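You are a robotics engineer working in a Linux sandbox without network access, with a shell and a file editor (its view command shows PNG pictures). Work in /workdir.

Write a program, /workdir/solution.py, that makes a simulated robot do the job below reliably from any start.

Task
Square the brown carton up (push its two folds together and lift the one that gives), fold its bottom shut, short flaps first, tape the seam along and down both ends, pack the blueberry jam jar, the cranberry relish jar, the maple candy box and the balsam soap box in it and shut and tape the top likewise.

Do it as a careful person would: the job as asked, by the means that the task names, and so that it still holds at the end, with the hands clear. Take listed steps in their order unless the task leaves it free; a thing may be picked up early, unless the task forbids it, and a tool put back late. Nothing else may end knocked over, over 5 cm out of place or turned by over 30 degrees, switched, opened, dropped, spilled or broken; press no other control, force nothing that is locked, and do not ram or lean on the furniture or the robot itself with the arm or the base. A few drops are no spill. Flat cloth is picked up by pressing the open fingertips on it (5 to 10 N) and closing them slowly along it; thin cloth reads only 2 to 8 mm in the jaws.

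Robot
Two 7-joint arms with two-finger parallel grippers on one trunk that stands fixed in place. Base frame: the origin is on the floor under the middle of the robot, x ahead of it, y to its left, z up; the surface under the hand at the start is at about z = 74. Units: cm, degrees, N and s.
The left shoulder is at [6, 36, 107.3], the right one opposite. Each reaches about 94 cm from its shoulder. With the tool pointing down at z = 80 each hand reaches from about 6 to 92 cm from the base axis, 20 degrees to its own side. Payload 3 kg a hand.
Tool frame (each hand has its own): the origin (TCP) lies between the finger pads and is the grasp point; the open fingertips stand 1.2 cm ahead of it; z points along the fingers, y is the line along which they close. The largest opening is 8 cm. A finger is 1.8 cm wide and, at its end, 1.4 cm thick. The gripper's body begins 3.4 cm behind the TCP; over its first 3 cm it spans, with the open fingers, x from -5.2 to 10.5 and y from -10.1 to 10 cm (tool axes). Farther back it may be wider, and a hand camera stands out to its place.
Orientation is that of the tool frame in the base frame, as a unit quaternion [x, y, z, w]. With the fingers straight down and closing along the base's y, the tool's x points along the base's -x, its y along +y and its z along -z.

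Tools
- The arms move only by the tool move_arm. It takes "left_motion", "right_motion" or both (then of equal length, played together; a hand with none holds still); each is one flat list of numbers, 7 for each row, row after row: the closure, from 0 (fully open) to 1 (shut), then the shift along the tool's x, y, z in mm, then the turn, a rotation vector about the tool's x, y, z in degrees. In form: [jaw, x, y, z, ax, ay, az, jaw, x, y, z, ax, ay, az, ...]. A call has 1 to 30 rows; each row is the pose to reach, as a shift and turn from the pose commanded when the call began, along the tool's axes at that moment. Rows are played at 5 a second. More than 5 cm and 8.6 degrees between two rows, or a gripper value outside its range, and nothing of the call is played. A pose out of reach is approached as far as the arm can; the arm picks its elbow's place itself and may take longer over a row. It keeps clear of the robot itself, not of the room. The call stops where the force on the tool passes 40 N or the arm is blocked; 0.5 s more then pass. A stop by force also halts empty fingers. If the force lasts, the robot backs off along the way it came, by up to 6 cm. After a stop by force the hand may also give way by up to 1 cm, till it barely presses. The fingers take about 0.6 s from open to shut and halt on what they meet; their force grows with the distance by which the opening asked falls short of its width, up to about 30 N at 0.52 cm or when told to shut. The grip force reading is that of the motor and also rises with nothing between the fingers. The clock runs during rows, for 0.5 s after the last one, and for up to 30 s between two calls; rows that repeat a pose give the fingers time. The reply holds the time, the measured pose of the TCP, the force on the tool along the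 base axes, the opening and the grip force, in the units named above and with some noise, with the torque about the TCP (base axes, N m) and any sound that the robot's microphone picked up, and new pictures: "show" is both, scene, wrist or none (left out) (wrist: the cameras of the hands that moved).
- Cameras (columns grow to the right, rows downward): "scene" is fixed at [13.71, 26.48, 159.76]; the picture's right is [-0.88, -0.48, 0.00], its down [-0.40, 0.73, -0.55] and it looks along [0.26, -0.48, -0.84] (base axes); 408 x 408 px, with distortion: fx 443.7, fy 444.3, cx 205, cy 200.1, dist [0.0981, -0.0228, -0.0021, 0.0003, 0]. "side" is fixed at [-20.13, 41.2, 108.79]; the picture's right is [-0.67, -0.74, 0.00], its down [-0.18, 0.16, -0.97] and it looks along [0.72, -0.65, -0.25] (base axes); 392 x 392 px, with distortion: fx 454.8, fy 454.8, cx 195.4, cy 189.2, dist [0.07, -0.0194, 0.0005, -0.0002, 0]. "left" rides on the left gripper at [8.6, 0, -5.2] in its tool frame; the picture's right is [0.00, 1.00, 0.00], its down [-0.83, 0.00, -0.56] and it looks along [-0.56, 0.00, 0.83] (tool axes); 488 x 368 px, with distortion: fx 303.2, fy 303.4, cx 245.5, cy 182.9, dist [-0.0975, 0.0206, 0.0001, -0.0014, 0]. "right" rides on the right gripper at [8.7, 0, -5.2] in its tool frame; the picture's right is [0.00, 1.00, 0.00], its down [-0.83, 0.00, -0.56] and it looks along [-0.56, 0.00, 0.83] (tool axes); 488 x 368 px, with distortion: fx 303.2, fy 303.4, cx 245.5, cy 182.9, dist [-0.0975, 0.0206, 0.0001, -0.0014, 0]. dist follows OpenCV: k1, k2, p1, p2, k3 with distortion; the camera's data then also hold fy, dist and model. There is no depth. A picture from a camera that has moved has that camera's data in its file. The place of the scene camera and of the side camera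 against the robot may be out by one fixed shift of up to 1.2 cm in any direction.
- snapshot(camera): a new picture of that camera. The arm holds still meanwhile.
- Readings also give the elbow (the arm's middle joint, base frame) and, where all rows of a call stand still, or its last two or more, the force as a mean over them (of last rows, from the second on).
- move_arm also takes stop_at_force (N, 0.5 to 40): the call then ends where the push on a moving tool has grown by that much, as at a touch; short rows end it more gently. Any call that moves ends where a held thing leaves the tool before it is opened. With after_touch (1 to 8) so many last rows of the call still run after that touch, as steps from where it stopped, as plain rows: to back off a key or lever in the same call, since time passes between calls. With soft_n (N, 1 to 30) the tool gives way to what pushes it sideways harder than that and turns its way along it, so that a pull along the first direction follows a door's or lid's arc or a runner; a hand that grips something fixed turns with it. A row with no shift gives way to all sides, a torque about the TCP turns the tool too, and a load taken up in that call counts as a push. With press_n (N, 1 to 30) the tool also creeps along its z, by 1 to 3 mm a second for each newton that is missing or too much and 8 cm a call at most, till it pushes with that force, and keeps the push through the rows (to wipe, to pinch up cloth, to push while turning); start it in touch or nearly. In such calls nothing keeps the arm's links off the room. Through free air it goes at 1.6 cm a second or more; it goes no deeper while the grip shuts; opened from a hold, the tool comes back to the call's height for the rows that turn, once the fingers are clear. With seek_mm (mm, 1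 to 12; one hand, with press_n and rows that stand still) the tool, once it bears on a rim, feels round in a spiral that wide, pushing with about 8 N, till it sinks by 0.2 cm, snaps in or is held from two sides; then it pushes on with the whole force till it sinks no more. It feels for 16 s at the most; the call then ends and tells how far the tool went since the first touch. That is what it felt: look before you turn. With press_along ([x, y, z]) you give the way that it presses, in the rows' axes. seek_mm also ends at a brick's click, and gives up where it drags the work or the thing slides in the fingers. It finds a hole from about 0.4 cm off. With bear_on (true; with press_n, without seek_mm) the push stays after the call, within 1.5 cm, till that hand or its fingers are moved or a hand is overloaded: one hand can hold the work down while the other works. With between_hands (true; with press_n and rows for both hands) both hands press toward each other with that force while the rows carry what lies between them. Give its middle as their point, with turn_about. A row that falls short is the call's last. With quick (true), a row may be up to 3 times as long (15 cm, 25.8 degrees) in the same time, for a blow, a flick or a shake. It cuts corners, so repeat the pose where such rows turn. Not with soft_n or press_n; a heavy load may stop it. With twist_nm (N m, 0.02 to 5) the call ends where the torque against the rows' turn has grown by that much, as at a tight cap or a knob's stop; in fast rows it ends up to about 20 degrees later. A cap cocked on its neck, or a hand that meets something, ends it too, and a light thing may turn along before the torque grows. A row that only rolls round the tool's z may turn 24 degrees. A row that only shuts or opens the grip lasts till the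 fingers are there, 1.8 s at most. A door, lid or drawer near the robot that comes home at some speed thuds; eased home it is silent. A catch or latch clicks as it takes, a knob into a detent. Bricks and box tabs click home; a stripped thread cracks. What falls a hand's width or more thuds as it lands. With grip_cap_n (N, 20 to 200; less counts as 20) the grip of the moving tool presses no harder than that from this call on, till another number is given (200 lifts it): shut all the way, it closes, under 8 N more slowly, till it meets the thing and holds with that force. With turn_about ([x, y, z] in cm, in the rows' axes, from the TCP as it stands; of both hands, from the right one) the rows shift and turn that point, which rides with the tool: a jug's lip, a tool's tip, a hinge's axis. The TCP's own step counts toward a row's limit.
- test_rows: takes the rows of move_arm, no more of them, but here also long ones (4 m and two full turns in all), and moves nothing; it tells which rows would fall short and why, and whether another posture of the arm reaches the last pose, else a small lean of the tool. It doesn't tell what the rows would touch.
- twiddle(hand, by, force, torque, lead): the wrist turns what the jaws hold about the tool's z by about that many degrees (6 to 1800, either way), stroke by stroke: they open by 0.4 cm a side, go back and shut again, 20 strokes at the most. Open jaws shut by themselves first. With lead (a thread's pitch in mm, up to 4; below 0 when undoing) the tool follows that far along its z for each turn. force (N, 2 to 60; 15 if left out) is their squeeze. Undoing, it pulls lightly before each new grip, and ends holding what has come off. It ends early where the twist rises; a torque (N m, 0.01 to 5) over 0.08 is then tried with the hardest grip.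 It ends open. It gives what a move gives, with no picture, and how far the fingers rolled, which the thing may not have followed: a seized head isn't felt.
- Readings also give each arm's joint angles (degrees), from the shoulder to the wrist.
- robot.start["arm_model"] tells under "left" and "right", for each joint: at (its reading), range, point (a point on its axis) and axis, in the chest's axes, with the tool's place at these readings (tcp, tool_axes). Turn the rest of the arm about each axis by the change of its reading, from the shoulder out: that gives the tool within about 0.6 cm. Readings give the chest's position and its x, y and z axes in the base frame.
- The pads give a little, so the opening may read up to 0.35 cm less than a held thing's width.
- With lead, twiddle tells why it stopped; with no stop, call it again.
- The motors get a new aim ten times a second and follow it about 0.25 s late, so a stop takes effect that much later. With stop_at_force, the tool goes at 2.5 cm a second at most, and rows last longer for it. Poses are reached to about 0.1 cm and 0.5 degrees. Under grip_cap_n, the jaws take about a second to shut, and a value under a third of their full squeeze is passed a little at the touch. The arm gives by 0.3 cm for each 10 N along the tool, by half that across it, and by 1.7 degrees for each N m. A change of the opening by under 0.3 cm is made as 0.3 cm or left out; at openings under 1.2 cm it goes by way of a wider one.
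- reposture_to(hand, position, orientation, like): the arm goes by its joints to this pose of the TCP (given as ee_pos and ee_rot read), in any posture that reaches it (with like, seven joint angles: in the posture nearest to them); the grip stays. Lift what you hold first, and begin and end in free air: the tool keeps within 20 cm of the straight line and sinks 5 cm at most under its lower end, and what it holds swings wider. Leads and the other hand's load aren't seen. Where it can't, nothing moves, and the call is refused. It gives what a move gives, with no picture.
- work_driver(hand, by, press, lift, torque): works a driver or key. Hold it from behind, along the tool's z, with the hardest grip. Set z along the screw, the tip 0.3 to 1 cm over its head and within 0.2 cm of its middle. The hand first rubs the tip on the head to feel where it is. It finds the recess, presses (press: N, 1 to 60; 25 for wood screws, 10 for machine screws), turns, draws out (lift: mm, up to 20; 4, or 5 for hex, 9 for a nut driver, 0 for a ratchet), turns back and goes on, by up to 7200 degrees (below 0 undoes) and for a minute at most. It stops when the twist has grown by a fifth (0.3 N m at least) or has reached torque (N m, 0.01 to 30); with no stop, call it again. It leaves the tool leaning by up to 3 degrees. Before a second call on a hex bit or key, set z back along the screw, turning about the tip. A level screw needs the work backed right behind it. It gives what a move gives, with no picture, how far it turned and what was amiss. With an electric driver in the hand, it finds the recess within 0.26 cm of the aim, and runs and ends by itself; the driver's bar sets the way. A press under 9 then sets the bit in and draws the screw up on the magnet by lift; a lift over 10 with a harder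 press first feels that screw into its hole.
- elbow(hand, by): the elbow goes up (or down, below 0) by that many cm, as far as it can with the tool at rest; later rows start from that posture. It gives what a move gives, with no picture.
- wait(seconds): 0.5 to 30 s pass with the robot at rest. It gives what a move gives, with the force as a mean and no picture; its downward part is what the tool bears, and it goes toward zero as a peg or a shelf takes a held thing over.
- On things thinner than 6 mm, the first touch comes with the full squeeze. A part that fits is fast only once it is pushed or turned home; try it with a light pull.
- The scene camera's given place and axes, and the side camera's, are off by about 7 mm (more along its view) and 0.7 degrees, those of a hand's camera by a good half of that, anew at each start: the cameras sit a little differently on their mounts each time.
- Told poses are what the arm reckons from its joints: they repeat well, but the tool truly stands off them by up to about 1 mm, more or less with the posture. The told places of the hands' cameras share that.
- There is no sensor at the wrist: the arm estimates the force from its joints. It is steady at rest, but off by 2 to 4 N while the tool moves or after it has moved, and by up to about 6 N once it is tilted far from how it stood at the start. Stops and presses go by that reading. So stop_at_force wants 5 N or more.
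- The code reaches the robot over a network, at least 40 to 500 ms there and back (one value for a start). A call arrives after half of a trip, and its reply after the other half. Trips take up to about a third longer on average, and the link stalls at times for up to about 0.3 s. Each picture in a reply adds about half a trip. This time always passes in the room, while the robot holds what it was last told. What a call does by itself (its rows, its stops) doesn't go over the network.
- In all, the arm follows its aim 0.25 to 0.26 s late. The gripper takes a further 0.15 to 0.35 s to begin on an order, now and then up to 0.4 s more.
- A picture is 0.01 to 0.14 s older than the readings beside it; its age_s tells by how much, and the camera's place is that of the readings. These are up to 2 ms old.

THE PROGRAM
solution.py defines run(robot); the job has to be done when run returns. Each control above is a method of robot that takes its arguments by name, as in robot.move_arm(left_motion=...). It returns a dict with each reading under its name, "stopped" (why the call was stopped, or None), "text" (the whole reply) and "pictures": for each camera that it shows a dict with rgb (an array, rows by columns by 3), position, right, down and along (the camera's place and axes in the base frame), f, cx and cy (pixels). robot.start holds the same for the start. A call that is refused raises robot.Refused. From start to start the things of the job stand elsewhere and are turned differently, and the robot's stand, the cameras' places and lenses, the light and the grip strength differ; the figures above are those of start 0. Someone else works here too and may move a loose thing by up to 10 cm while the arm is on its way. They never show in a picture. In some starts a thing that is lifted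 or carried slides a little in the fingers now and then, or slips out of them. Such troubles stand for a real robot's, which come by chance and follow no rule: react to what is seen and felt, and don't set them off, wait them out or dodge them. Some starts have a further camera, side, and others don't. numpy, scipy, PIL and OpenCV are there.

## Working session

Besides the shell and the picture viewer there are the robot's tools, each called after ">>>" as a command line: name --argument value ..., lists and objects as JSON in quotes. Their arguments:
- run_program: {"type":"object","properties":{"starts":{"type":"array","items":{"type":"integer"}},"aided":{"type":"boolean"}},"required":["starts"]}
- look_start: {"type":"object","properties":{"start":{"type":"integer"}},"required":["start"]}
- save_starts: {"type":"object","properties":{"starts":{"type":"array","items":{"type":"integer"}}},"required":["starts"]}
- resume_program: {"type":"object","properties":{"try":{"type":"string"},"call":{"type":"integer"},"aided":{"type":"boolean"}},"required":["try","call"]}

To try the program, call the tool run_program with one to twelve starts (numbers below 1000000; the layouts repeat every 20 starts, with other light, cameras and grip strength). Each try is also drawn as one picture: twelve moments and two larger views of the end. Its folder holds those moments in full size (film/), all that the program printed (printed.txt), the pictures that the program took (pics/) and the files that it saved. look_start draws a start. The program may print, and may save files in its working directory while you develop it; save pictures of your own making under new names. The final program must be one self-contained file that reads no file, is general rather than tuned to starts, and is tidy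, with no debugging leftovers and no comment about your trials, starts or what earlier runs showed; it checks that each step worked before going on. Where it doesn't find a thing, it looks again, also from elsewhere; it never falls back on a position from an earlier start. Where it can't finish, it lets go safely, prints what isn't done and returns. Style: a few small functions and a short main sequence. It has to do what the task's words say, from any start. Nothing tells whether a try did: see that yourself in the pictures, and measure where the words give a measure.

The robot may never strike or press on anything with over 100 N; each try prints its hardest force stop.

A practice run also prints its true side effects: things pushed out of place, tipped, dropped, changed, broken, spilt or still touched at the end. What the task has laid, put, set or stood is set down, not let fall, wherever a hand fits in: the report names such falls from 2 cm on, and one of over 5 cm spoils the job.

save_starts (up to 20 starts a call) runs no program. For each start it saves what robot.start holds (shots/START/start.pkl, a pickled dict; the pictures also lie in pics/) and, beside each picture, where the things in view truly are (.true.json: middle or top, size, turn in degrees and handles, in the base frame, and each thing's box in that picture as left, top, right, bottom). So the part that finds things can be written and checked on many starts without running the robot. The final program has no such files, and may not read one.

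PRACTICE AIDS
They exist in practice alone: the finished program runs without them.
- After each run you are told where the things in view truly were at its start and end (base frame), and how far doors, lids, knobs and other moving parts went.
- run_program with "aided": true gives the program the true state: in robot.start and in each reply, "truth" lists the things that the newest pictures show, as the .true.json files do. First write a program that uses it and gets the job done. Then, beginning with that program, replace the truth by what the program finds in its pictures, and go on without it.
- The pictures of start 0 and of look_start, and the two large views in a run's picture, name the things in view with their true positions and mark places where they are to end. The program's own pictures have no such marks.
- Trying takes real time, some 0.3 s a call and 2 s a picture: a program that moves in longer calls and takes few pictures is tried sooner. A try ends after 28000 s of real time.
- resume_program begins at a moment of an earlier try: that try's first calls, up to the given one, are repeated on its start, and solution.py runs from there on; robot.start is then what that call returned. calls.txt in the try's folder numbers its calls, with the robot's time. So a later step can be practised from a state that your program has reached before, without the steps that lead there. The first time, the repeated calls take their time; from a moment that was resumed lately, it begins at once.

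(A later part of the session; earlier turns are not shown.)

```bash
cd /workdir; sed -n 520,1000p solution.py
```

```text
    return [Pose(at_height(place, 76.9) - heading(yaw) * back, pitched(yaw, pitch), 1 - (thing.width + 1.7) / 8) for yaw in yaws]


def clearance(scene, name, grasp):
    """How far the hand's low parts stay from the other things, counted up to 0.5 cm; less if the wrist leans off the table."""
    finger = 4 * (1 - grasp.jaw) + 0.7
    parts = [(0, -finger, 1.2, 1), (0, finger, 1.2, 1), (-4.4, 0, -3.4, 1.6), (-1.5, -7.5, -3.7, 2.5), (-1.5, 7.5, -3.7, 2.5)]
    wrist = at_height(grasp.p - grasp.R[:, 2] * 20, TABLE)
    behind = ~scene.free & (CELLS[..., 0] > scene.edge + 30)
    gaps = [-1 if behind[np.linalg.norm(CELLS - wrist, axis=-1) < 1].any() else 0.5]
    for other, place in scene.others(name).items():
        for *local, radius in parts:
            point = grasp.p + grasp.R @ local
            if point[2] < THINGS[other].top + 0.8:
                discs = THINGS[other].discs
                gaps.append(min(np.linalg.norm((placed(discs, place)[0] - point)[:, :2], axis=1) - discs[:, 2]) - radius)
    return min(gaps)


def holds(rig, name):
    return abs(rig.opening(THINGS[name].hand) - THINGS[name].width) < 0.55


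def take(rig, scene, name, to_pack=False):
    """Grips a thing and lifts it a little."""
    thing, hand = THINGS[name], THINGS[name].hand
    failures = 0
    for _ in range(6):
        scene.inspect(rig, name)
        options = sorted(grasps(name, scene.places[name], to_pack), key=lambda g: -round(clearance(scene, name, g), 1))
        grasp = options[failures % len(options)]
        if rig.attempt({hand: [raised(grasp, 14), raised(grasp, 7)]}):
            failures += 1
        elif match([rig.view(hand)], thing.shape, scene.places[name])[0] > 0.25:
            if rig.attempt({hand: [grasp]}, step=1, stop_at_force=14):
                failures += 1
            else:
                rig.jaws([hand], 1, 200 if name == GUN else 20)
                if holds(rig, name) and not rig.attempt({hand: [Pose(grasp.p + Z * 2)]}, step=1) and holds(rig, name):
                    scene.held, scene.grasp = name, grasp
                    if name == GUN and scene.gun_home is None:
                        scene.gun_home = scene.places[GUN]
                    return
                rig.attempt({hand: [Pose(grasp.p)]}, step=1, stop_at_force=8)
                rig.jaws([hand], grasp.jaw)
        rig.attempt({hand: [rig.here(hand, Z * 9)]})
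    raise Trouble(f'the {name} could not be gripped')


def carry(rig, scene, *way, step=2.5, swing=6):
    """Carries what is held along a way, and makes sure that it is still there."""
    name, hand = scene.held, THINGS[scene.held].hand
    problem = rig.attempt({hand: [pose._replace(jaw=1) for pose in way]}, step, swing)
    if problem:
        rig.wait(1)
    if not holds(rig, name):
        scene.held = None
        rig.jaws([hand], scene.grasp.jaw)
        rig.rest(hand)
        raise Slip(name, fallen=True)
    if problem:
        raise Trouble(problem)


def lower(rig, scene, pose):
    """Lowers what is held to a pose, or till it bears on something. Returns how far over the pose it ends."""
    hand = THINGS[scene.held].hand
    rig.attempt({hand: [pose._replace(jaw=1)]}, step=0.4, stop_at_force=14)
    return rig.aim[hand].p[2] - pose.p[2]


def release(rig, scene, pose):
    hand = THINGS[scene.held].hand
    rig.jaws([hand], pose.jaw)
    scene.held = None
    rig.go(hand, rig.here(hand, Z * 4), Pose(at_height(pose.p, 97)), step=2.5)


def lay_down(rig, scene, place, height):
    """Carries what is held at some height to a place on the table and sets it down there."""
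    name, grasp, old = scene.held, scene.grasp, scene.places[scene.held]
    spin = turn(Z, place[2] - old[2])
    goal = Pose(at_height(place, 0) + spin @ (grasp.p - at_height(old, 0)), spin @ grasp.R, grasp.jaw)
    carry(rig, scene, raised(goal, height), raised(goal, 3))
    lower(rig, scene, goal)
    release(rig, scene, goal)
    scene.places[name] = place
    if place is scene.gun_home:
        scene.gun_home = None


def take_back(rig, scene, *way_back):
    """Lays what sits badly in the jaws where it was taken from, so that it can be gripped anew."""
    name = scene.held
    carry(rig, scene, *way_back)
    lay_down(rig, scene, scene.places[name], 10)
    raise Slip(name, fallen=False)


def spare_place(scene, name, zone, wish):
    """A place for a thing out of the zone: the one wished for, or else the nearest roomy one on the table."""
    if room(zone, name, wish)[0] > 0:
        return wish
    places = np.c_[CELLS[..., :2].reshape(-1, 2), np.tile(wish[2:], (CELLS[..., 0].size, 1))]
    within_reach = abs(reach(THINGS[name].hand, places) - 56) < 16
    to_border = room(~scene.free, name, places)
    to_others = np.min([room(cells_near(*other, 0), name, places) for other in scene.others(name).items()], 0, initial=99)
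    good = within_reach & (to_border > 1.5) & (to_others > 2.5) & (room(zone, name, places) > 1)
    cost = np.hypot(*(places - wish)[:, :2].T) + 8 * np.maximum(0, 5.5 - to_others) + 4 * np.maximum(0, 5 - to_border)
    if not good.any():
        raise Trouble(f'there is no room to put the {name} aside')
    return places[good][cost[good].argmin()]


def put_aside(rig, scene, name, zone):
    if room(zone, name, scene.places[name])[0] <= 0:
        rig.rest('left' if name == GUN else 'right')
        take(rig, scene, name)
        carry(rig, scene, raised(scene.grasp, 7.5))
        lay_down(rig, scene, spare_place(scene, name, zone, scene.places[name]), 7.5)


# ---------------------------------------------------------------- after a slip

# The gun's parts in the frame of its handle.
HANDLE = Shape(oblong(12.5, 2.8, 77.5), 'red', 'not red')
COCKED = Shape(np.array([(x, y, z - 1.1 * x, *out) for x, y, z, *out in oblong(9.5, 3, 91)]), 'red', 'not red')     # sticking up
RIM = Shape(disc(5.35, 79.5, 12.45, 2.7)[2:9], 'not table', 'table')        # of the roll, hub up
TREAD = Shape(np.array([(12.5 + 5.35 * cos(a), 2.5 * side, 79.4 + 5.35 * sin(a), 0, side)
                        for side in (-1, 1) for a in range(30, 151, 15)]), 'tape', 'not warm')      # of the roll on edge


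def swing_over(rig, pose):
    """Takes the right hand to a pose, fingers down, with the wrist as near to the middle of its range as can be."""
    yaw = np.degrees(np.arctan2(pose.R[1, 0], pose.R[0, 0]))
    rig.swing('right', pose, (*ELBOW_UP['right'][:6], -50 - wrap(yaw - azimuth('right', pose.p) - 227)))


def toward_roll(view, place):
    """The handle's place, heading for the end at which the red hub, the tape or the white plate shows."""
    def share(image, half_width):
        beyond = np.array([(x, y, 78.3) for x in range(7, 17) for y in range(-half_width, half_width + 1)])
        return view.sample(image, placed(beyond, ways)).mean(1)

    ways = [place, place + vec(0, 0, 180, 0)]
    tape, plate = view.masks['tape'] * (view.sat > 0.62), view.light * (1 - view.sat)
    return ways[np.argmax(8 * share(view.masks['red'], 7) + share(np.maximum(tape, plate), 2))]


def find_handle(rig):
    """The place of the fallen gun's handle, heading for the roll, and whether it sticks up."""
    for eye in (vec(40, -62, 124), vec(32, -72, 120), vec(54, -44, 126), vec(52, -8, 126), vec(36, -34, 128), vec(36, -4, 126)):
        place, score = fit([from_above(rig, eye)], HANDLE, vec(*eye[:2], 0, 0), vec(28, 28, 90, 0), slack=1.7, coarse=1.3)
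        if score < 0.55:
            continue
        ahead = azimuth('right', place) + 150
        view = rig.look('right', at_height(place, 118), ahead + wrap(place[2] + 90 - ahead, 180))
        place, score = fit([view], HANDLE, place, vec(6, 6, 25, 0), slack=1.7, coarse=1.3)
        if score > 0.8:
            return toward_roll(view, place), False
        place, score = fit([view], COCKED, place, vec(7, 7, 180, 0), slack=1.7, coarse=1.3)
        if score > 0.88:
            return place, True
    raise Trouble(f'the {GUN} is not in sight')


def topple_gun(rig, place):
    """Pushes the gun whose handle sticks up onto its side, away from the robot."""
    frame, side = Frame(place, 87.5), np.copysign(1, -sin(place[2]))
    swing_over(rig, Pose(frame.at(3.5, -6 * side, 22), pitched(place[2], -22)))
    rig.go('right', Pose(frame.at(3.5, -6 * side), jaw=1), Pose(frame.at(3.5, 7 * side, -1)), step=1, stop_at_force=12)


def tip_gun(rig, scene, place):
    """Takes the gun that stands on edge by its roll, turns it clear of the carton and tips it over at its old place."""
    old, over_handle = scene.places[GUN], abs(wrap(place[2] - azimuth('right', place) - 47)) < 158      # the wrist's range
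    grasp = Pose(Frame(place, 82.8).at(12.5, 0), pitched(place[2] + 180 * over_handle), 0)
    clear, goal, R = Frame(scene.carton, 84.3).at(33, 14), Frame(old, 82.8).at(3.6, 0), pitched(old[2] + 180)
    swing_over(rig, raised(grasp, 26))
    rig.attempt({'right': [grasp]}, step=1, stop_at_force=12)
    if rig.aim['right'].p[2] < 85:
        rig.jaws(['right'], 1)
        rig.attempt({'right': [Pose(grasp.p + Z * 1.5), Pose(clear), Pose(R=R), Pose(goal + Z * 1.5),
                               Pose(goal, turn(heading(old[2]), 45) @ R)]}, step=1, swing=4)
        rig.jaws(['right'], 0)
        rig.go('right', rig.here('right', rig.aim['right'].R[:, 2] * -7), step=0.6)


def draw_clear(rig, scene, place, margin):
    """If the arm has no room at the fallen gun's handle, presses on its roll and draws it away. Tells whether it did."""
    roll, from_grip = Frame(place, 78.5).at(12, 0), heading(place[2]) * 16
    grips = CELLS - from_grip
    cramped = cells_under(scene.carton + np.r_[from_grip, 0], -23, 23 + margin, 19 + margin)
    cramped |= cells_under(scene.carton, -21, 21, 17) | (reach('right', grips) < 35 + margin)
    cramped |= (grips[..., 0] > scene.carton[0] + 10) & (grips[..., 1] > scene.carton[1] - 25 - margin)
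    shifts = CELLS[~cramped & (ndimage.distance_transform_edt(scene.free) > 5)] - at_height(roll, TABLE)
    shift = min(shifts, key=norm)
    if norm(shift) > 2.5:
        rig.swing('right', Pose(roll + Z * 30, pitched(scene.carton[2] + 20, -8)))
        rig.attempt({'right': [Pose(roll, jaw=0.9)]}, step=1, stop_at_force=8)
        if rig.aim['right'].p[2] < 87.5:
            down = Z * np.clip((rig.force('right')[2] - 14) * 0.03, -0.5, 0.5)
            rig.attempt({'right': [rig.here('right', down), rig.here('right', down + shift)]}, step=1)
        rig.go('right', rig.here('right', Z * 4))
    return norm(shift) > 2.5


def hang_gun(rig, place, hub_up, skew):
    """Lifts the fallen gun by the end of its handle till it hangs, its hub away from the camera. Tells whether it does."""
    u = heading(place[2])
    grasp = Pose(at_height(place, 76.4) - u * (3.8 + 0.6 * hub_up), pitched(place[2] + 180 * hub_up + skew, 10), 0.3)
    swing_over(rig, raised(grasp, 30))
    rig.go('right', grasp, step=1, stop_at_force=14)
    rig.jaws(['right'], 1, 20)
    if holds(rig, GUN):
        rig.attempt({'right': [Pose(grasp.p + u * out + Z * up) for out, up in ((2, 16), (7, 27), (10, 50))]}, step=2.5)
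        rig.wait(1)
    return holds(rig, GUN)


def lay_from_hanging(rig, place):
    """Swings the hanging gun past plumb and lays it down."""
    u, yaw, end = heading(place[2]), place[2] + 180, Frame(place, 76.6).at(-13, -1.8)
    rig.swing('right', Pose(at_height(end + u * 12, 126), pitched(yaw)))
    rig.go('right', Pose(end + u * 12 + Z * 33, pitched(yaw, 30)), Pose(R=pitched(yaw, -15)), swing=5)
    rig.go('right', *[Pose(end + u * 18 * (1 - cos(a)) + Z * 29.5 * sin(a), pitched(yaw, -a / 5))
                      for a in (70, 55, 30, 10, 0)], step=1.2)


def right_gun(rig, scene):
    """Lays the fallen gun, hub up, about where it was taken from."""
    old, margin = scene.places[GUN], 0
    for skew in (0, 0, 0, 12, -12, 0, 0, 0, 0):
        try:
            place, cocked = find_handle(rig)
            hub_up = match([rig.seen], RIM, place, 1.5)[0] > 0.5
            on_edge, score = fit([rig.seen], TREAD, place, vec(1.5, 1.5, 8, 0), slack=1.4, coarse=1.3)
            if cocked:
                topple_gun(rig, place)
            elif score > 0.75:
                tip_gun(rig, scene, on_edge)
            elif hub_up and norm(Frame(place, 0).at(8.8, 3.8) - at_height(old, 0)) < 8 and abs(wrap(place[2] - old[2])) < 30:
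                return
            elif not draw_clear(rig, scene, place, margin) and hang_gun(rig, place, hub_up, skew):
                lay_from_hanging(rig, old)
        except Trouble:
            margin = min(margin + 4, 8)
        if holds(rig, GUN):
            rig.attempt({'right': [Pose(at_height(rig.aim['right'].p, 76.6))]}, step=1, stop_at_force=9)
        rig.attempt({'right': [Pose(jaw=0.3)] * 6})
        rig.rest('right')
    raise Trouble(f'the {GUN} cannot be taken up again')


def again(step, rig, scene, *arguments):
    """Does a step that carries something, and begins it anew where the thing slips out."""
    for _ in range(5):
        try:
            return step(rig, scene, *arguments)
        except Slip as slip:
            print(f'{slip}; it is taken up again')
            rig.rest(*HANDS)
            if slip.name == GUN and slip.fallen:
                right_gun(rig, scene)
                rig.rest('right')
    return step(rig, scene, *arguments)

# ---------------------------------------------------------------- setting the carton up

LYING = Shape(oblong(22.7, 26.3, 89.6), 'warm', 'not warm')     # squared, on its side
STANDING = Shape(oblong(22.7, 15.7, 100.2), 'warm', 'not warm')     # on end, all flaps straight


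def sheet_route(scene):
    """Places through which the flat carton slides to where it is squared, short of what stands behind it."""
    goal = vec(max(46, scene.edge + 13), -24, -96, 0)
    behind = ~scene.free & (CELLS[..., 0] > max(scene.carton[0], scene.edge + 25))
    route = []
    for k in np.linspace(0, 1, 13)[1:]:
        place = scene.carton + (goal - scene.carton) * vec(k, k ** 0.7, k ** 1.5, 0)
        while (cells_under(place, -19.5, 19.5, 14) & behind).any() and place[0] > scene.edge + 8:
            place[0] -= 0.5
        route.append(place)
    return route


def clear_room(rig, scene, route):
    """Puts aside what the carton or the hands would run into."""
    zone = np.any([cells_under(place, -19, 19, 13.5) for place in route], 0)
    again(put_aside, rig, scene, GUN, zone | cells_under(route[-1], 0, 26, 6) | work_zone(scene.work))
    zone |= cells_under(route[-1], -34, 0, 6) | cells_under(route[-1], -26, 0, 13)
    zone |= cells_under(scene.work, -21, 21, 24) | cells_under(scene.work, -29, 0, 16)
    for name in sorted(scene.others(GUN), key=lambda n: -scene.places[n][1]):
        again(put_aside, rig, scene, name, zone)


def view_sheet(rig, scene):
    rig.rest('left')
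    for _ in range(3):
        place = find_sheet([from_above(rig, at_height(scene.carton, 118) - X * 2)], scene.carton, vec(12, 12, 35, 0))
        if place is None:
            rig.rest('right')
            place = find_sheet(survey(rig), *ANYWHERE)
            rig.rest('left')
        if place is None:
            break
        moved, scene.carton = norm((place - scene.carton)[:2]), place
        if moved < 3:
            return
    raise Trouble('the flat carton is not in sight')


def slide(rig, way):
    """Presses both hands on the flat carton and slides it along a way, at whose end the hands stand abreast."""
    def pose(hand, place, height):
        yaw = place[2] - way[-1][2] - 80
        point = at_height(place, 75.9 + height) + heading(yaw) * 13.5 * SIDE[hand] + heading(yaw + 90) * np.clip(44 - way[0][0], 0, 6)
        return Pose(point, pitched(yaw + 180, 8 * (hand == 'left')), 0.5)

    rig.rest(*HANDS)
    rig.both(lambda h: [pose(h, way[0], 14), pose(h, way[0], 1.5)])
    rig.both(lambda h: [pose(h, way[0], -0.45)] * 2, step=0.6)
    rig.both(lambda h: [pose(h, place, -0.45) for place in way], step=1.2, swing=4)
    rig.both(lambda h: [pose(h, way[-1], 2), pose(h, way[-1], 16)])


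def bring_sheet(rig, scene):
    """Brings the flat carton to where it is squared."""
    route = sheet_route(scene)
    for _ in range(6):
        rig.rest('right')
        for name in scene.others(GUN):
            scene.inspect(rig, name)
        clear_room(rig, scene, route)
        view_sheet(rig, scene)
        route = sheet_route(scene)
        if (abs(scene.carton - route[-1]) < vec(1.5, 1.5, 5, 1)).all():
            return
        clear_room(rig, scene, route)
        way = [scene.carton] + [place for place in route if abs(place[2] - scene.carton[2]) < 36]
        slide(rig, way)
        scene.carton = way[-1]
    raise Trouble('the flat carton does not slide into place')


def left_fold_pose(sheet, angle, squeeze, lean):
    """The left fingertips against the lower fold, while the wall there stands at angle."""
    R = turn(sheet.t, -lean) @ pitched(sheet.place[2] + 180)
    height = 1.8 * sin(lean) - 0.1      # of the fingers' edge over the hinge
    if height > 0.35 * cos(angle):
        s = (height * cos(angle) - 0.35) / sin(angle)
    else:
        s = min(0, (0.35 * cos(angle) - height) * sin(lean) / cos(lean) - 0.35 * sin(angle))
    return Pose(sheet.at(-18.5 + squeeze + s, 0, height + 0.35) - R @ vec(-0.9, 0, 1.2), R, 0.15)


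def right_fold_pose(sheet, angle, squeeze, press=0):
    """The right fingertips in the notch of the fold that rises, while its wall stands at angle."""
    R = turn(sheet.t, 6) @ pitched(sheet.place[2] + 180)
    z = 0.35 + 15 * sin(angle) + max(0, -0.35 * cos(angle)) - press
    return Pose(sheet.at(3.5 + 15 * cos(angle) - squeeze, 0, z) - R @ vec(0.9, 0, 1.2), R, 0.15)


def open_sheet(rig, sheet):
    """Pushes the two folds together, lifts the one that gives, and bends it past square since it springs back."""
    def follow(steps, step):
        rig.move({'left': [left_fold_pose(sheet, angle, squeeze, lean) for angle, squeeze, lean, _ in steps],
                  'right': [right_fold_pose(sheet, angle, squeeze, press) for angle, squeeze, _, press in steps]}, step=step)

    rig.move({'left': [raised(left_fold_pose(sheet, 2, -1, 3), 12)], 'right': [raised(right_fold_pose(sheet, 2, -1), 12)]})
    follow([(2, -1, 3, 0)], 2)
    follow([(2, 1, 3, 0)] * 3, 0.5)
    follow([(10, 0.9, 3, 0), (15, 0.6, 3, 0), (20, 0.4, 3, 0), (20, 0.4, 3, 0)], 0.6)
    follow([(30, 0.3, 3, 0), (40, 0.2, 8, 0.05), (50, 0.15, 17, 0.1), (60, 0.15, 24, 0.1), (70, 0.1, 30, 0.15),
            (80, 0.1, 30, 0.2), (88, 0.1, 30, 0.5), (90, 0, 30, 0.8)], 0.8)
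    rig.go('left', rig.here('left', Z * 2 - sheet.u * 1.5), rig.here('left', Z * 14 - sheet.u * 5), step=1.5)
    rig.go('right', *[right_fold_pose(sheet, angle, 0, min(0.8, 2.6 - angle / 60)) for angle in range(90, 136, 5)], step=0.9)
    rig.wait(8)
    rig.go('right', *[right_fold_pose(sheet, angle, 0, 0.1) for angle in range(130, 84, -5)], step=0.9)
    rig.go('right', rig.here('right', Z + sheet.u * 2), rig.here('right', Z * 8 + sheet.u * 6), step=1.5)


def share_on_table(scene, view, points):
    """The share of these points that is seen against the table, and not against the floor."""
    rays = points - view.eye
    return np.mean(view.eye[0] + rays[:, 0] * (TABLE - view.eye[2]) / rays[:, 2] > scene.edge)


def locate(rig, scene, shape, guess, shear=0, good=0.6):
    """The carton's place, seen from straight above it, or None if it has not this shape."""
    z = min(shape.outline[0, 2] + 36, 131)
    for shift in (vec(-4.5, 0, 0), vec(-5, 4, 0), vec(0, -3, 2)):
        view = from_above(rig, at_height(guess, z) + shift)
        place, score = fit([view], shape, guess, vec(12, 12, 30, shear))
        if score > good * max(0.6, share_on_table(scene, view, placed(shape.outline, place)[0])):
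            if norm((place - guess)[:2]) < 4:
                return place
            guess = place


def square_up(rig, scene):
    """Opens the flat carton into a tube, which lies on its side."""
    for _ in range(3):
        bring_sheet(rig, scene)
        sheet = Frame(scene.carton, TABLE)
        try:
            open_sheet(rig, sheet)
        except Trouble as why:
            print('squaring is tried again:', why)
            rig.both(lambda h: [rig.here(h, Z + sheet.u * SIDE[h] * 2), rig.here(h, Z * 16 + sheet.u * SIDE[h] * 5)])
        rig.rest('left')
        place = locate(rig, scene, LYING, vec(*sheet.at(-6.2, 0)[:2], scene.carton[2], 0), good=0.55)
        still_flat = fit([rig.seen], SHEET, scene.carton, vec(3, 3, 10, 0))[1] > 0.56
        if place is not None and not still_flat:
            scene.carton = place
            return
    raise Trouble('the carton does not open')


def tip_up(rig, box, end):
    """Takes the lying carton by a short bottom flap and tips it up to stand at end."""
    middle = box.at(-0.3, 0, 7.85)
    grip = Pose(box.at(-11.5, -11.8, 12.3), pitched(box.place[2] + 90, 60), 0.65)
    before = grip._replace(p=grip.p - grip.R[:, 2] * 5)

    def tipped(angle, lift):
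        spin = turn(box.u, -angle)
        centre = at_height(middle[:2] + (end - middle[:2]) * angle / 90, TABLE + 7.85 * cos(angle) + 13.2 * sin(angle) + lift)
        return Pose(centre + spin @ (grip.p - middle), spin @ grip.R)

    rig.rest('right')
    rig.swing('left', raised(before, 10), (25, 17, 54, 135, -88, 72, -45))
    rig.go('left', before)
    rig.go('left', grip, step=1)
    rig.jaws(['left'], 1)
    if rig.opening('left') > 0.15:
        rig.attempt({'left': [tipped(angle, 0.4) for angle in range(0, 91, 10)] + [tipped(90, 0)]}, step=1.5, swing=5)
    rig.jaws(['left'], 0.7)
    p, R, _ = rig.aim['left']
    rig.attempt({'left': [Pose(p + Z * 8, turn(box.u, 30) @ R) if p[2] > 96 else Pose(p - R[:, 2] * 5)]}, step=2)
    rig.rest('left')


def stand_up(rig, scene):
    """Stands the carton bottom up."""
    for _ in range(3):
        lying = scene.carton
        end = vec(max(scene.work[0], scene.edge + 12), lying[1])
        tip_up(rig, Frame(lying, TABLE), end)
        scene.carton = locate(rig, scene, STANDING, vec(*end, lying[2] + 8, -16), shear=25)
        if scene.carton is not None:
            return
        scene.carton = locate(rig, scene, LYING, lying, good=0.55)
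        if scene.carton is None:
            break
    raise Trouble('the carton does not stand on end')


def pinch_pose(place, hand, z, jaw=None):
    """A hand over the middle of a short flap of the standing carton."""
    across = heading(place[2] + place[3])
    return Pose(Frame(place, z).at(11 * SIDE[hand], 0) + across * 0.17 * SIDE[hand], pitched(place[2] + place[3] - 90), jaw)


def true_up(rig, scene):
    """Carries the standing carton by its short flaps to the work place and makes its corners square."""
    goal = scene.work
    for _ in range(4):
        place = scene.carton
        rig.both(lambda h: [pinch_pose(place, h, 109, 0.55), pinch_pose(place, h, 103)])
        if not rig.attempt({h: [pinch_pose(place, h, 98.3)] for h in HANDS}, step=1, stop_at_force=12):
            rig.jaws(HANDS, 1)
            beyond = goal - vec(0, 0, 0, np.clip(place[3] * 0.5 + np.sign(place[3]) * 5, -14, 14))
            way = [place + (beyond - place) * k for k in np.linspace(0, 1, 6)] + [beyond, goal]
            rig.attempt({h: [pinch_pose(p, h, 98.8) for p in way] + [pinch_pose(goal, h, 98.3)] for h in HANDS}, step=1.5, swing=5)
            rig.jaws(HANDS, 0.55)
        between = (rig.aim['left'].p + rig.aim['right'].p) / 2
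        rig.both(lambda h: [rig.here(h, Z * 6)])
        rig.rest('left')
        scene.carton = locate(rig, scene, STANDING, vec(*between[:2], goal[2], 0), shear=25)
        if scene.carton is None:
```

```bash
cd /workdir; sed -n 1000,1480p solution.py
```

```text
        if scene.carton is None:
            break
        if (abs(scene.carton - goal) < vec(1.5, 2, 5, 3)).all():
            return
    raise Trouble('the carton does not stand square')

# ---------------------------------------------------------------- folding and taping

BOTTOM_UP, UPRIGHT = 92.65, 85.25       # the height of the upper flaps' hinges
ELBOW_OUT = (-55, 10, 35, 115, 0, 70, 50)       # keeps the right arm off the left hand while taping


def outline(z):
    return Shape(oblong(22.7, 15.7, z), 'warm', 'not warm')


def find_box(rig, scene, z, shape=None, good=0.6):
    """Looks where the carton stands, shut or of the shape given. Returns its frame at the hinges' height z."""
    place = locate(rig, scene, shape or outline(z + 0.35), scene.carton * vec(1, 1, 1, 0), good=good)
    if place is None:
        raise Trouble('the carton is not as it should be')
    scene.carton = place
    return Frame(place, z)


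def find_end(rig, scene, box):
    """Finds the carton by its right end wall, which looks the same however the long flaps stand."""
    foot = [(11.35, v, TABLE, 1, 0) for v in np.linspace(-6.5, 6.5, 12)]
    corners = [(11.35, 7.85 * side, z, 0, side) for side in (-1, 1) for z in np.linspace(TABLE + 1, box.z - 2, 9)]
    view = rig.look('right', box.at(27, 0, 24), box.place[2] + 250)
    place, score = fit([view], Shape(np.array(foot + corners), 'warm', 'table'), scene.carton, vec(6, 6, 15, 0))
    if score > 0.6:
        scene.carton = place


def patch(box, s, v, z):
    steps = np.linspace(-1.5, 1.5, 9)
    return np.array([[box.at(s + a, v + b, z) for a in steps] for b in steps])


def covered(view, box, *point):
    """The share of a patch around this point of the carton's frame that shows card."""
    return view.sample(view.masks['warm'], patch(box, *point)).mean()


def flap_pose(box, hand, long, angle, face, gap=0):
    """Fingers on the outside (face 1) or the inside (face -1) of a flap that leans inward by angle."""
    inward = -SIDE[hand] * (box.t if long else box.u)
    station = SIDE[hand] * (2 - max(angle, 0) / 17)       # the hands pass each other as the long flaps come down
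    hinge = box.at(station, 7.5 * SIDE[hand]) if long else box.at(11 * SIDE[hand], 0, -0.35)
    lean = 28 + (hand == 'right') * np.clip(face * angle / 5, 0, 12) if long else 35
    R = tool_axes(inward * sin(lean) - Z * cos(lean), -box.t)
    if hand == 'right' and not long:
        R = turn(box.u, -18) @ R
    along, normal = Z * cos(angle) + inward * sin(angle), face * (Z * sin(angle) - inward * cos(angle))
    steep = -R[:, 2] @ normal
    if steep > 0:       # the fingertips touch the flap's face
        length, off = 6.5 - min(2, 3 * steep), vec(0.9, 1.4) @ abs(normal @ R[:, :2])
    else:       # the fingers' sides touch its edge
        length, off = 6.5, ((0.9 if long else 1.9) - 1.1 * steep) / (-R[:, 2] @ along)
    return Pose(hinge + along * length + normal * (off + gap + 0.35 * (face > 0)) - R[:, 2] * 1.2, R, 0 if long else 1)


def sweep(rig, box, long, face, angles, step=1, **options):
    """Both hands bend a pair of flaps through these angles. Returns why they stopped short, or None."""
    return rig.attempt({h: [flap_pose(box, h, long, a, face) for a in angles] for h in HANDS}, step=step, **options)


def tuck_pose(box, hand, angle, gap=0):
    """The inner one of the open fingers on a short flap, so that it can follow the flap into the carton."""
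    inward = -SIDE[hand] * box.u
    R = turn(box.u, -22 * (hand == 'right')) @ tool_axes(inward * sin(12) - Z * cos(12), -box.t)
    along, normal = Z * cos(angle) + inward * sin(angle), Z * sin(angle) - inward * cos(angle)
    touch = box.at(11 * SIDE[hand], -2, -0.35) + along * (5 if angle < 75 else 3.6) + normal * (0.35 + gap)
    return Pose(touch - R @ vec(-0.9 * (hand == 'right'), SIDE[hand] * (5.4 if angle < 78 else 4), 1.2), R, 0)


def lift_pose(box, hand, angle, gap=0):
    """Fingers that reach in from the end under a short flap, and stay behind it as it comes up to angle."""
    outward = SIDE[hand] * box.u
    R = turn(box.u, -12 * (hand == 'right')) @ pitched(box.place[2] + 180, 50 * SIDE[hand])
    along, normal = Z * cos(angle) - outward * sin(angle), Z * sin(angle) + outward * cos(angle)
    tips = box.at(11 * SIDE[hand], 0, -0.35) + along * 5.5 + normal * np.interp(angle, (-90, -70, -45), (3.4, 2, 1.25))
    return Pose(tips + outward * gap - R[:, 2] * 1.2, R, 1)


def raise_short(rig, box):
    """Gets under the spread short flaps and bends them in so far that they spring back to upright."""
    rig.both(lambda h: [raised(lift_pose(box, h, -90, 4), 12), lift_pose(box, h, -90, 4)])
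    rig.both(lambda h: [lift_pose(box, h, a) for a in range(-90, 51, 10)], step=1.2)
    rig.both(lambda h: [lift_pose(box, h, 20), lift_pose(box, h, 0, 2), raised(lift_pose(box, h, 0, 4), 6)], step=1.5)


def fold_short(rig, box, extra):
    """Folds the short flaps in and holds them well past level so that they stay level. Fails if one sticks out."""
    rig.both(lambda h: [raised(tuck_pose(box, h, 0, 3), 8), tuck_pose(box, h, 0, 3)])
    angles = (0, 15, 30, 45, 60, 77, 79, 90, 105, 120, 135, 150)
    rig.both(lambda h: [tuck_pose(box, h, a) for a in (*angles, {'left': 165, 'right': 161}[h] + extra)], step=1)
    rig.wait(25)
    rig.both(lambda h: [tuck_pose(box, h, a) for a in (150, 130, 110, 90, 79)], step=1.5)
    rig.both(lambda h: [rig.here(h, Z * 12 + box.u * SIDE[h] * 4)], step=2.5)
    rig.rest('left')
    view = from_above(rig, at_height(box.place, 125) - X * 4.5)
    rig.rest('right')
    return all(min(covered(view, box, 15 * end, v, 2) for v in (-5, 0, 5)) < 0.5 for end in (-1, 1))


def hold_pose(box, z, s=6, v=-0.3, skew=-25):
    """The left fingertips on the long flaps; as given, one on each side of the seam."""
    R = pitched(box.place[2] - 90 + skew, -50)
    return Pose(box.at(s, v, z + 0.35) - R @ vec(0.9, 0, 1.2), R, 0)


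def hold_down(rig, box, *spot):
    """Bears on the long flaps with the left hand, at about 22 N, so that they stay shut and the carton stays put."""
    rig.go('left', hold_pose(box, -0.7, *spot), step=0.6)
    rig.go('left', rig.here('left', -Z * np.clip((22 - rig.force('left')[2]) * 0.04, -0.2, 0.8)))
    if rig.force('left')[2] < 8:
        raise Trouble('the left hand finds no flaps under it')


def shift_hold(rig, box, *spot):
    rig.go('left', rig.here('left', Z * 3), hold_pose(box, 2, *spot), step=1.5)
    hold_down(rig, box, *spot)


def fold_long(rig, box, start):
    """Folds the long flaps from the angle start and leaves the left hand on them. Fails if they catch."""
    def beside(hand, out, up):
        pose = flap_pose(box, hand, True, start, 1, 1.2)
        return pose._replace(p=pose.p + (box.t * SIDE[hand] * out + Z * up) * (start < 0))

    rig.both(lambda h: [beside(h, 0, 0)._replace(p=box.at(13 * SIDE[h], 13 * SIDE[h], 11.5)),
                        beside(h, 2.5, 5), beside(h, 2.5, 0), beside(h, 0, 0)])
    if sweep(rig, box, True, 1, range(start, 41, 10), step=0.8, stop_at_force=15) or sweep(rig, box, True, 1, (50, 60, 70, 80, 88, 96)):
        rig.both(lambda h: [rig.here(h, box.t * SIDE[h] * 2 + Z), rig.here(h, box.t * SIDE[h] * 4 + Z * 8)])
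        rig.rest(*HANDS)
        return False
    rig.go('left', rig.here('left', Z * 3), hold_pose(box, 2.5, v=-1), hold_pose(box, -0.4, v=-0.6), step=1, swing=6)
    rig.go('right', *[rig.here('right', Z * up + box.t * out) for up, out in ((0.6, 0.3), (2, 3), (12, 6))], step=1.5)
    hold_down(rig, box)
    return True


def shove(rig, scene, z, goal):
    """Slides the standing carton toward a place, between fingertips on its two ends. Returns its frame there."""
    def pose(hand, place, gap, up=0):
        box = Frame(place, z)
        return Pose(box.at((12.85 + gap) * SIDE[hand], 0, up - 2.5), lift_pose(box, hand, 0).R, 0.2)

    rig.rest('right')
    rig.rest('left')
    rig.both(lambda h: [pose(h, scene.carton, 2.5, 14), pose(h, scene.carton, 2.5)])
    rig.both(lambda h: [pose(h, scene.carton, -0.2), pose(h, goal, -0.2), pose(h, goal, 2)], step=0.7, swing=2)
    rig.both(lambda h: [pose(h, goal, 3, 14)])
    rig.rest(*HANDS)
    scene.carton = goal
    box = find_box(rig, scene, z, good=0.4)
    rig.rest('right')
    return box


def hold_shut(rig, scene, z):
    """Makes sure that the left hand lies on the seam, folding the long flaps anew if not. Returns the carton's frame."""
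    for _ in range(4):
        box = find_box(rig, scene, z, good=0.4)
        if norm((rig.aim['left'].p - hold_pose(box, 0).p)[:2]) < 2.2:
            return box
        fold_long(rig, shove(rig, scene, z, scene.work), 0)
    raise Trouble('the long flaps do not fold shut')


def gun_pose(box, s, z, slope, v=0):
    """The grip on the gun that has the roller at (s, v, z) and the handle rising toward the right end by slope."""
    ahead, side = -box.u * cos(slope) - Z * sin(slope), Z * cos(slope) - box.u * sin(slope)
    under = np.cross(side, ahead)
    return Pose(box.at(s, v, z + 0.35) - ahead * 18.9 + side * 3.35 + under * 0.3,
                tool_axes(under * cos(16) + ahead * sin(16), -ahead), 1)


def gun_ways(grasp, box):
    """The way that turns the gun upright, low over the table beside the carton, and its way on to the left end."""
    flat, upright = raised(grasp, 4), gun_pose(box, 26, TABLE + 3.6 - box.z, 70, 13)
    turning = [raised(blend(flat, upright, share), 3.6 * sin(180 * share)) for share in np.linspace(0, 1, 5)]
    over = [gun_pose(box, *point) for point in ((8, 4, 90, 7), (-6, 4, 90, 7), (-15, 3, 100))]
    return turning + [gun_pose(box, 24, 3, 70, 9)], over


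def check_seat(rig, scene, *way_back):
    """Lays the gun down again if it has slid in the jaws; when it sits right, its handle fills most of the picture."""
    view = rig.view('right')
    handle = np.maximum(view.masks['red'], view.light < 0.1)[:int(view.middle[1])]
    if handle.mean() < 0.43:
        take_back(rig, scene, *way_back)


def guide(rig, scene, box, way, step, push=0):
    """Takes the gun's roller through these points, each moved toward the right end by push."""
    carry(rig, scene, *[gun_pose(box, s + push, *rest) for s, *rest in way], step=step, swing=4)


def tape_up(rig, scene, box):
    """Pushes the roller on the left end till the tape is heard to take, and rolls it up onto the flaps.

    The push keeps growing on the way, since the gun yields in the jaws and does not spring back.
    """
    guide(rig, scene, box, [(-14.5, -1, 106), (-13.4, -5.2, 113)], 1.5)
    for push, slope in ((0, 117), (0.3, 117), (0.6, 118), (0.8, 121), (0.9, 125)):
        guide(rig, scene, box, [(-11.85, push / 2 - 5, slope)] * 3, 0.4, push)
        if 'rip' in rig.heard:
            break
    guide(rig, scene, box, [(-11.4, -3.1, 116), (-11, -1.9, 107), (-10.6, -0.8, 96)], 0.6, push)
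    guide(rig, scene, box, [(-10.45, 0, 85), (-10.3, 0.6, 76), (-10.2, 1.1, 70), (-10.1, 1.5, 70),
                            (-9.8, 1.5, 70), (-9.5, 0.55, 70), (-8.9, 0.5, 72)], 0.45, push)


def tape_down(rig, scene, box):
    """Rolls the tape along the seam, past the left hand, and round the edge of the right end."""
    shift_hold(rig, box, 2, -5.8, -12)
    guide(rig, scene, box, [(-5, 0.4, 66), (10.6, 0.4, 66)], 0.8)
    shift_hold(rig, box, -5, -2.5, -12)
    guide(rig, scene, box, [(11.4, 0.9, 68), (12.3, 0.9, 68), (12.9, 0.4, 68), (12.9, -0.3, 66),
                            (11.5, -0.8, 62), (11.4, -0.8, 32)], 0.75)
    guide(rig, scene, box, [(11.2, -0.5, 20), (10.5, 0.2, 15), (10.4, -1.5, 15)], 0.5)


def lay_tape(rig, scene, z):
    """Lays a strip up the left end, along the seam and down the right end. Tells whether it stayed in one piece."""
    box = hold_shut(rig, scene, z)
    rig.swing('right', camera_at(at_height(scene.places[GUN], 112), 90), ELBOW_OUT)
    take(rig, scene, GUN)
    up, over = gun_ways(scene.grasp, box)
    carry(rig, scene, up[0])
    check_seat(rig, scene)
    carry(rig, scene, *up, *over)
    check_seat(rig, scene, *over[::-1], *up[::-1])
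    rig.heard = ''
    tape_up(rig, scene, box)
    tape_down(rig, scene, box)
    whole = 'snap' not in rig.heard
    guide(rig, scene, box, [(10.2, -4, 15)], 0.5)
    guide(rig, scene, box, [(13, -4.5, 20), (15, -4.5, 25), (20, -4, 35)], 0.8)        # tears the strip off
    carry(rig, scene, *up[::-1])
    rig.go('left', rig.here('left', Z * 5), rig.here('left', Z * 13 - box.u * 12), step=2)
    return whole


def taped(rig, box):
    """Whether tape, which is more saturated than card, lies along the seam and down both ends."""
    for end, yaw, pitch in ((0, 270, 34), (-1, 195, 15), (1, 250, 34)):
        view = rig.look('right', box.at(24 * end, 0, 26), box.place[2] + yaw, pitch)
        track = [(11.35 * end, z) for z in (-1.2, -1.9, -2.6, -3.3)] if end else [(s, 0.35) for s in range(-10, 11, 2)]
        sat = view.sample(view.sat, np.array([[box.at(s, v, z) for v in (-4.5, -0.8, 0.8, 4.5)] for s, z in track]))
        if (sat[:, 1:3].min(1) - sat[:, ::3].mean(1)).min() < 0.05:
            return False
    return True


def return_gun(rig, scene, zone):
    """Lays the gun where it belongs, or aside while that place is in the zone."""
    if scene.held is None:
        take(rig, scene, GUN)
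        carry(rig, scene, raised(scene.grasp, 7.5))
    lay_down(rig, scene, spare_place(scene, GUN, zone, scene.gun_home), 7.5)


def seal(rig, scene, z, start, zone):
    """Folds the upper flaps shut from the angle start, short ones first, and tapes them."""
    spread = start < 0
    for extra in (0, 4, 8, 8):
        box = Frame(scene.carton, z)
        rig.rest(*HANDS)
        if spread:
            raise_short(rig, box)
        spread = not fold_short(rig, box, extra)
        if not spread and fold_long(rig, box, start):
            break
        find_end(rig, scene, box)
    else:
        raise Trouble('the flaps do not fold shut')
    for tries_left in (3, 2, 1, 0):
        whole = again(lay_tape, rig, scene, z)
        again(return_gun, rig, scene, zone)
        rig.rest(*HANDS)
        if taped(rig, find_box(rig, scene, z)) and (whole or not tries_left):
            return
    raise Trouble('the tape does not lie along the seam and down both ends')


def seal_bottom(rig, scene):
    seal(rig, scene, BOTTOM_UP, 0, work_zone(scene.carton))

# ---------------------------------------------------------------- turning the carton over and packing it

CLAMP_POSTURE = {'left': (-10, 56, 56, 111, 46, 30, -126), 'right': (54, 45, -80, 158, 94, 109, -168)}
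# The goods in their order, each with the side or the end of the carton that it goes to.
GOODS = {'blueberry jam jar': -1, 'cranberry relish jar': 1, 'maple candy box': 1, 'balsam soap box': -1}
FLAPS = np.r_[oblong(37.8, 14.4, UPRIGHT + 0.6), oblong(21.7, 31, UPRIGHT + 0.6)]
SPREAD = Shape(FLAPS[(abs(FLAPS[:, :2]) > (12, 8.5)).any(1)], 'warm', 'not warm')      # the top flaps level


def clamp_pose(box, hand, roll, tilt, z, gap):
    """A level hand against an end wall, rolled about the carton's length."""
    inward, camera = -SIDE[hand] * box.u, turn(box.u, -roll) @ -Z
    R = tool_axes(inward * cos(tilt) + camera * sin(tilt), camera)
    edge = -0.9 * np.sign(tilt)
    return Pose(at_height(box.place, z) - inward * (11.35 + gap) + camera * edge - R @ vec(edge, 0, 1.2), R, 0.2)


def turn_over(rig, scene):
    """Rolls the carton onto its taped bottom between the two hands, and sets it where the left hand reaches into it."""
    def follow(way, **options):
        rig.both(lambda h: [clamp_pose(box, h, *point) for point in way], **options)

    def clamped():
        return (rig.force('right') - rig.force('left')) @ box.u > 10

    for _ in range(3):
        box = find_box(rig, scene, BOTTOM_UP)
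        rig.rest(*HANDS)
        for h in HANDS:
            rig.swing(h, clamp_pose(box, h, 0, 25, 100, 7), CLAMP_POSTURE[h])
        follow([(0, 25, 100, 7), (0, 9, 84.8, 2)], step=2)
        follow([(0, 9, 84.8, -0.6)] * 2, step=0.5)
        if clamped():
            break
        follow([(0, 9, 84.8, 2), (0, 25, 100, 7)])
        rig.rest(*HANDS)
    else:
        raise Trouble('the hands get no hold on the carton')
    follow([(0, 6, 91, -0.6)], step=1)
    scene.carton = scene.work = vec(scene.work[0], max(scene.work[1] + 1, -25), scene.work[2], 0)
    box = Frame(scene.carton, UPRIGHT)
    follow([(0, 6, 91, -0.6)], step=1, swing=2)
    follow([(roll, 6 - roll / 15, 91, -0.6) for roll in range(10, 181, 10)], swing=6)
    follow([(180, -9, 83.2, -0.6)], step=1)
    if not clamped():
        raise Trouble('the carton has left the hands')
    follow([(180, -9, 82, -0.6), (180, -9, 82, 0.6), (180, -9, 83, 2.5)], step=0.5)
    follow([(180, -25, 100, 7)], step=2.5)
    rig.rest(*HANDS)
    find_box(rig, scene, UPRIGHT, outline(UPRIGHT + 7.5))


def bend_out(rig, box, long):
    """Bends a pair of top flaps out and far down, so that they spring back to about level."""
    def inside(hand, up):
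        return raised(flap_pose(box, hand, long, 0, -1, 1.2), up)

    rig.both(lambda h: [inside(h, 0)._replace(p=box.at(15 * SIDE[h], 9 * SIDE[h] * long, 14))])
    rig.both(lambda h: [Pose(box.at(2 * SIDE[h], 7 * SIDE[h], 11))] * long + [inside(h, 3.5), inside(h, 0)])
    if not sweep(rig, box, long, -1, range(0, -161, -10)):
        sweep(rig, box, long, -1, range(-160, -69, 10), step=1.5)
    rig.both(lambda h: [rig.here(h, Z * 10)])


def open_top(rig, scene):
    """Spreads the four top flaps, so that a hand can dip into the carton."""
    for _ in range(3):
        box = Frame(scene.carton, UPRIGHT)
        bend_out(rig, box, False)
        bend_out(rig, box, True)
        rig.rest(*HANDS)
        box = find_box(rig, scene, UPRIGHT, SPREAD, good=0.3)
        if min(covered(rig.seen, box, s, v, 0.5) for s, v in ((16, -2), (-16, -2), (0, 13), (0, -13))) > 0.5:
            return
    raise Trouble('the top flaps do not stay open')


def packed_pose(box, name):
    """Where the hand lets go of one of the goods: the jars stand in the middle, the boxes lie at the ends."""
    side = GOODS[name]
    if 'jar' in name:
        return Pose(box.at(0.3, 3.5 * side, -5.2), pitched(box.place[2] + 90 * side, 18), 0.15)
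    R = turn(box.t, -15 * side) @ pitched(box.place[2] - 90, 10)
    return Pose(box.at(0.3 + 6.2 * side, THINGS[name].length / 2 - 3.6, -4.5), R, 0.28)


def put_in(rig, scene, name):
    take(rig, scene, name, to_pack=True)
    grasp, goal = scene.grasp, packed_pose(Frame(scene.carton, UPRIGHT), name)
    between = Pose(at_height((grasp.p + goal.p) / 2, 95), pitched(100, 18))
    way = [raised(grasp, 14), between, Pose(at_height(goal.p, 95), goal.R)]
    carry(rig, scene, *way, Pose(at_height(goal.p, 91.5)))
    if lower(rig, scene, goal) > 1.5:
        take_back(rig, scene, *way[::-1])
    release(rig, scene, goal)
    rig.go('left', raised(between, 4))


def looks(view, box, name):
    """The colours at the place in the carton that one of the goods goes to."""
    spot = (0, 3.4 * GOODS[name], -5) if 'jar' in name else (7 * GOODS[name], 0, -7.5)
    return view.sample(view.tint, patch(box, *spot))


def pack(rig, scene):
    """Puts the goods in, each till it shows at its place."""
    box = Frame(scene.carton, UPRIGHT)
    for name in GOODS:
        empty = looks(rig.seen, box, name)
        for _ in range(5):
            rig.rest('right')
            try:
                put_in(rig, scene, name)
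            except Slip as slip:
                print(slip)
            rig.rest('left')
            box = find_box(rig, scene, UPRIGHT, SPREAD, good=0.3)
            if abs(looks(rig.seen, box, name) - empty).sum(-1).mean() > 0.035:
                break
        else:
            raise Trouble(f'the {name} does not show in the carton')
        del scene.places[name]


def overlap(scene):
    """How far the carton stands in the way of a hand that lays the gun in its own place."""
    return 0 if scene.gun_home is None else scene.gun_home[1] + 25 - scene.carton[1]


def seal_top(rig, scene):
    seal(rig, scene, UPRIGHT, -90, work_zone(scene.carton) if overlap(scene) > 2 else cells_under(scene.carton, -13, 13, 9.5))


def put_gun_back(rig, scene):
    """Where the carton stands on the gun's own place, slides it to the left and lays the gun there."""
    if scene.gun_home is not None:
        shove(rig, scene, UPRIGHT, scene.carton - np.r_[heading(scene.carton[2]), 0] * max(0, overlap(scene)))
        again(return_gun, rig, scene, cells_under(scene.carton, -13, 13, 9.5))
    laid = scene.places[GUN]
    scene.inspect(rig, GUN)
    rig.rest(*HANDS)
    if scene.gun_home is not None or abs(wrap(scene.places[GUN][2] - laid[2])) > 25:
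        raise Trouble(f'the {GUN} does not lie in its place')
    if norm((scene.places[GUN] - laid)[:2]) > 4:
        print(f'the {GUN} has been moved since it was laid back')


# ---------------------------------------------------------------- the job

STEPS = {'find the things': look_round,
         'square the carton up': square_up,
         'stand it bottom up': stand_up,
         'make its corners square': true_up,
         'shut and tape its bottom': seal_bottom,
         'turn it over': turn_over,
         'open its top': open_top,
         'pack the goods': pack,
         'shut and tape its top': seal_top,
         'put the tape gun back': put_gun_back}


def let_go(rig, scene):
    """Puts back what is held and takes the hands clear."""
    with suppress(Trouble):
        if scene.held:
            hand = THINGS[scene.held].hand
            rig.attempt({hand: [Pose(at_height(rig.aim[hand].p, max(rig.aim[hand].p[2] + 13, 103)))]}, step=1)
            lay_down(rig, scene, scene.places[scene.held], 26)
    if scene.held:
        rig.attempt({THINGS[scene.held].hand: [rig.here(THINGS[scene.held].hand, -Z * 35)]}, step=0.5, stop_at_force=8)
    rig.attempt({h: [Pose(jaw=0)] * 4 + [rig.here(h, Z * 12)] for h in HANDS})
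    with suppress(Trouble):
        rig.rest(*HANDS)


def run(robot):
    rig, scene = Rig(robot), Scene()
    for number, step in enumerate(STEPS.values()):
        try:
            step(rig, scene)
        except Trouble as why:
            print(f'Stopped: {why}. Not done: {", ".join(list(STEPS)[number:])}.')
            let_go(rig, scene)
            return
    print('The carton is packed and taped at its bottom and top.')
```

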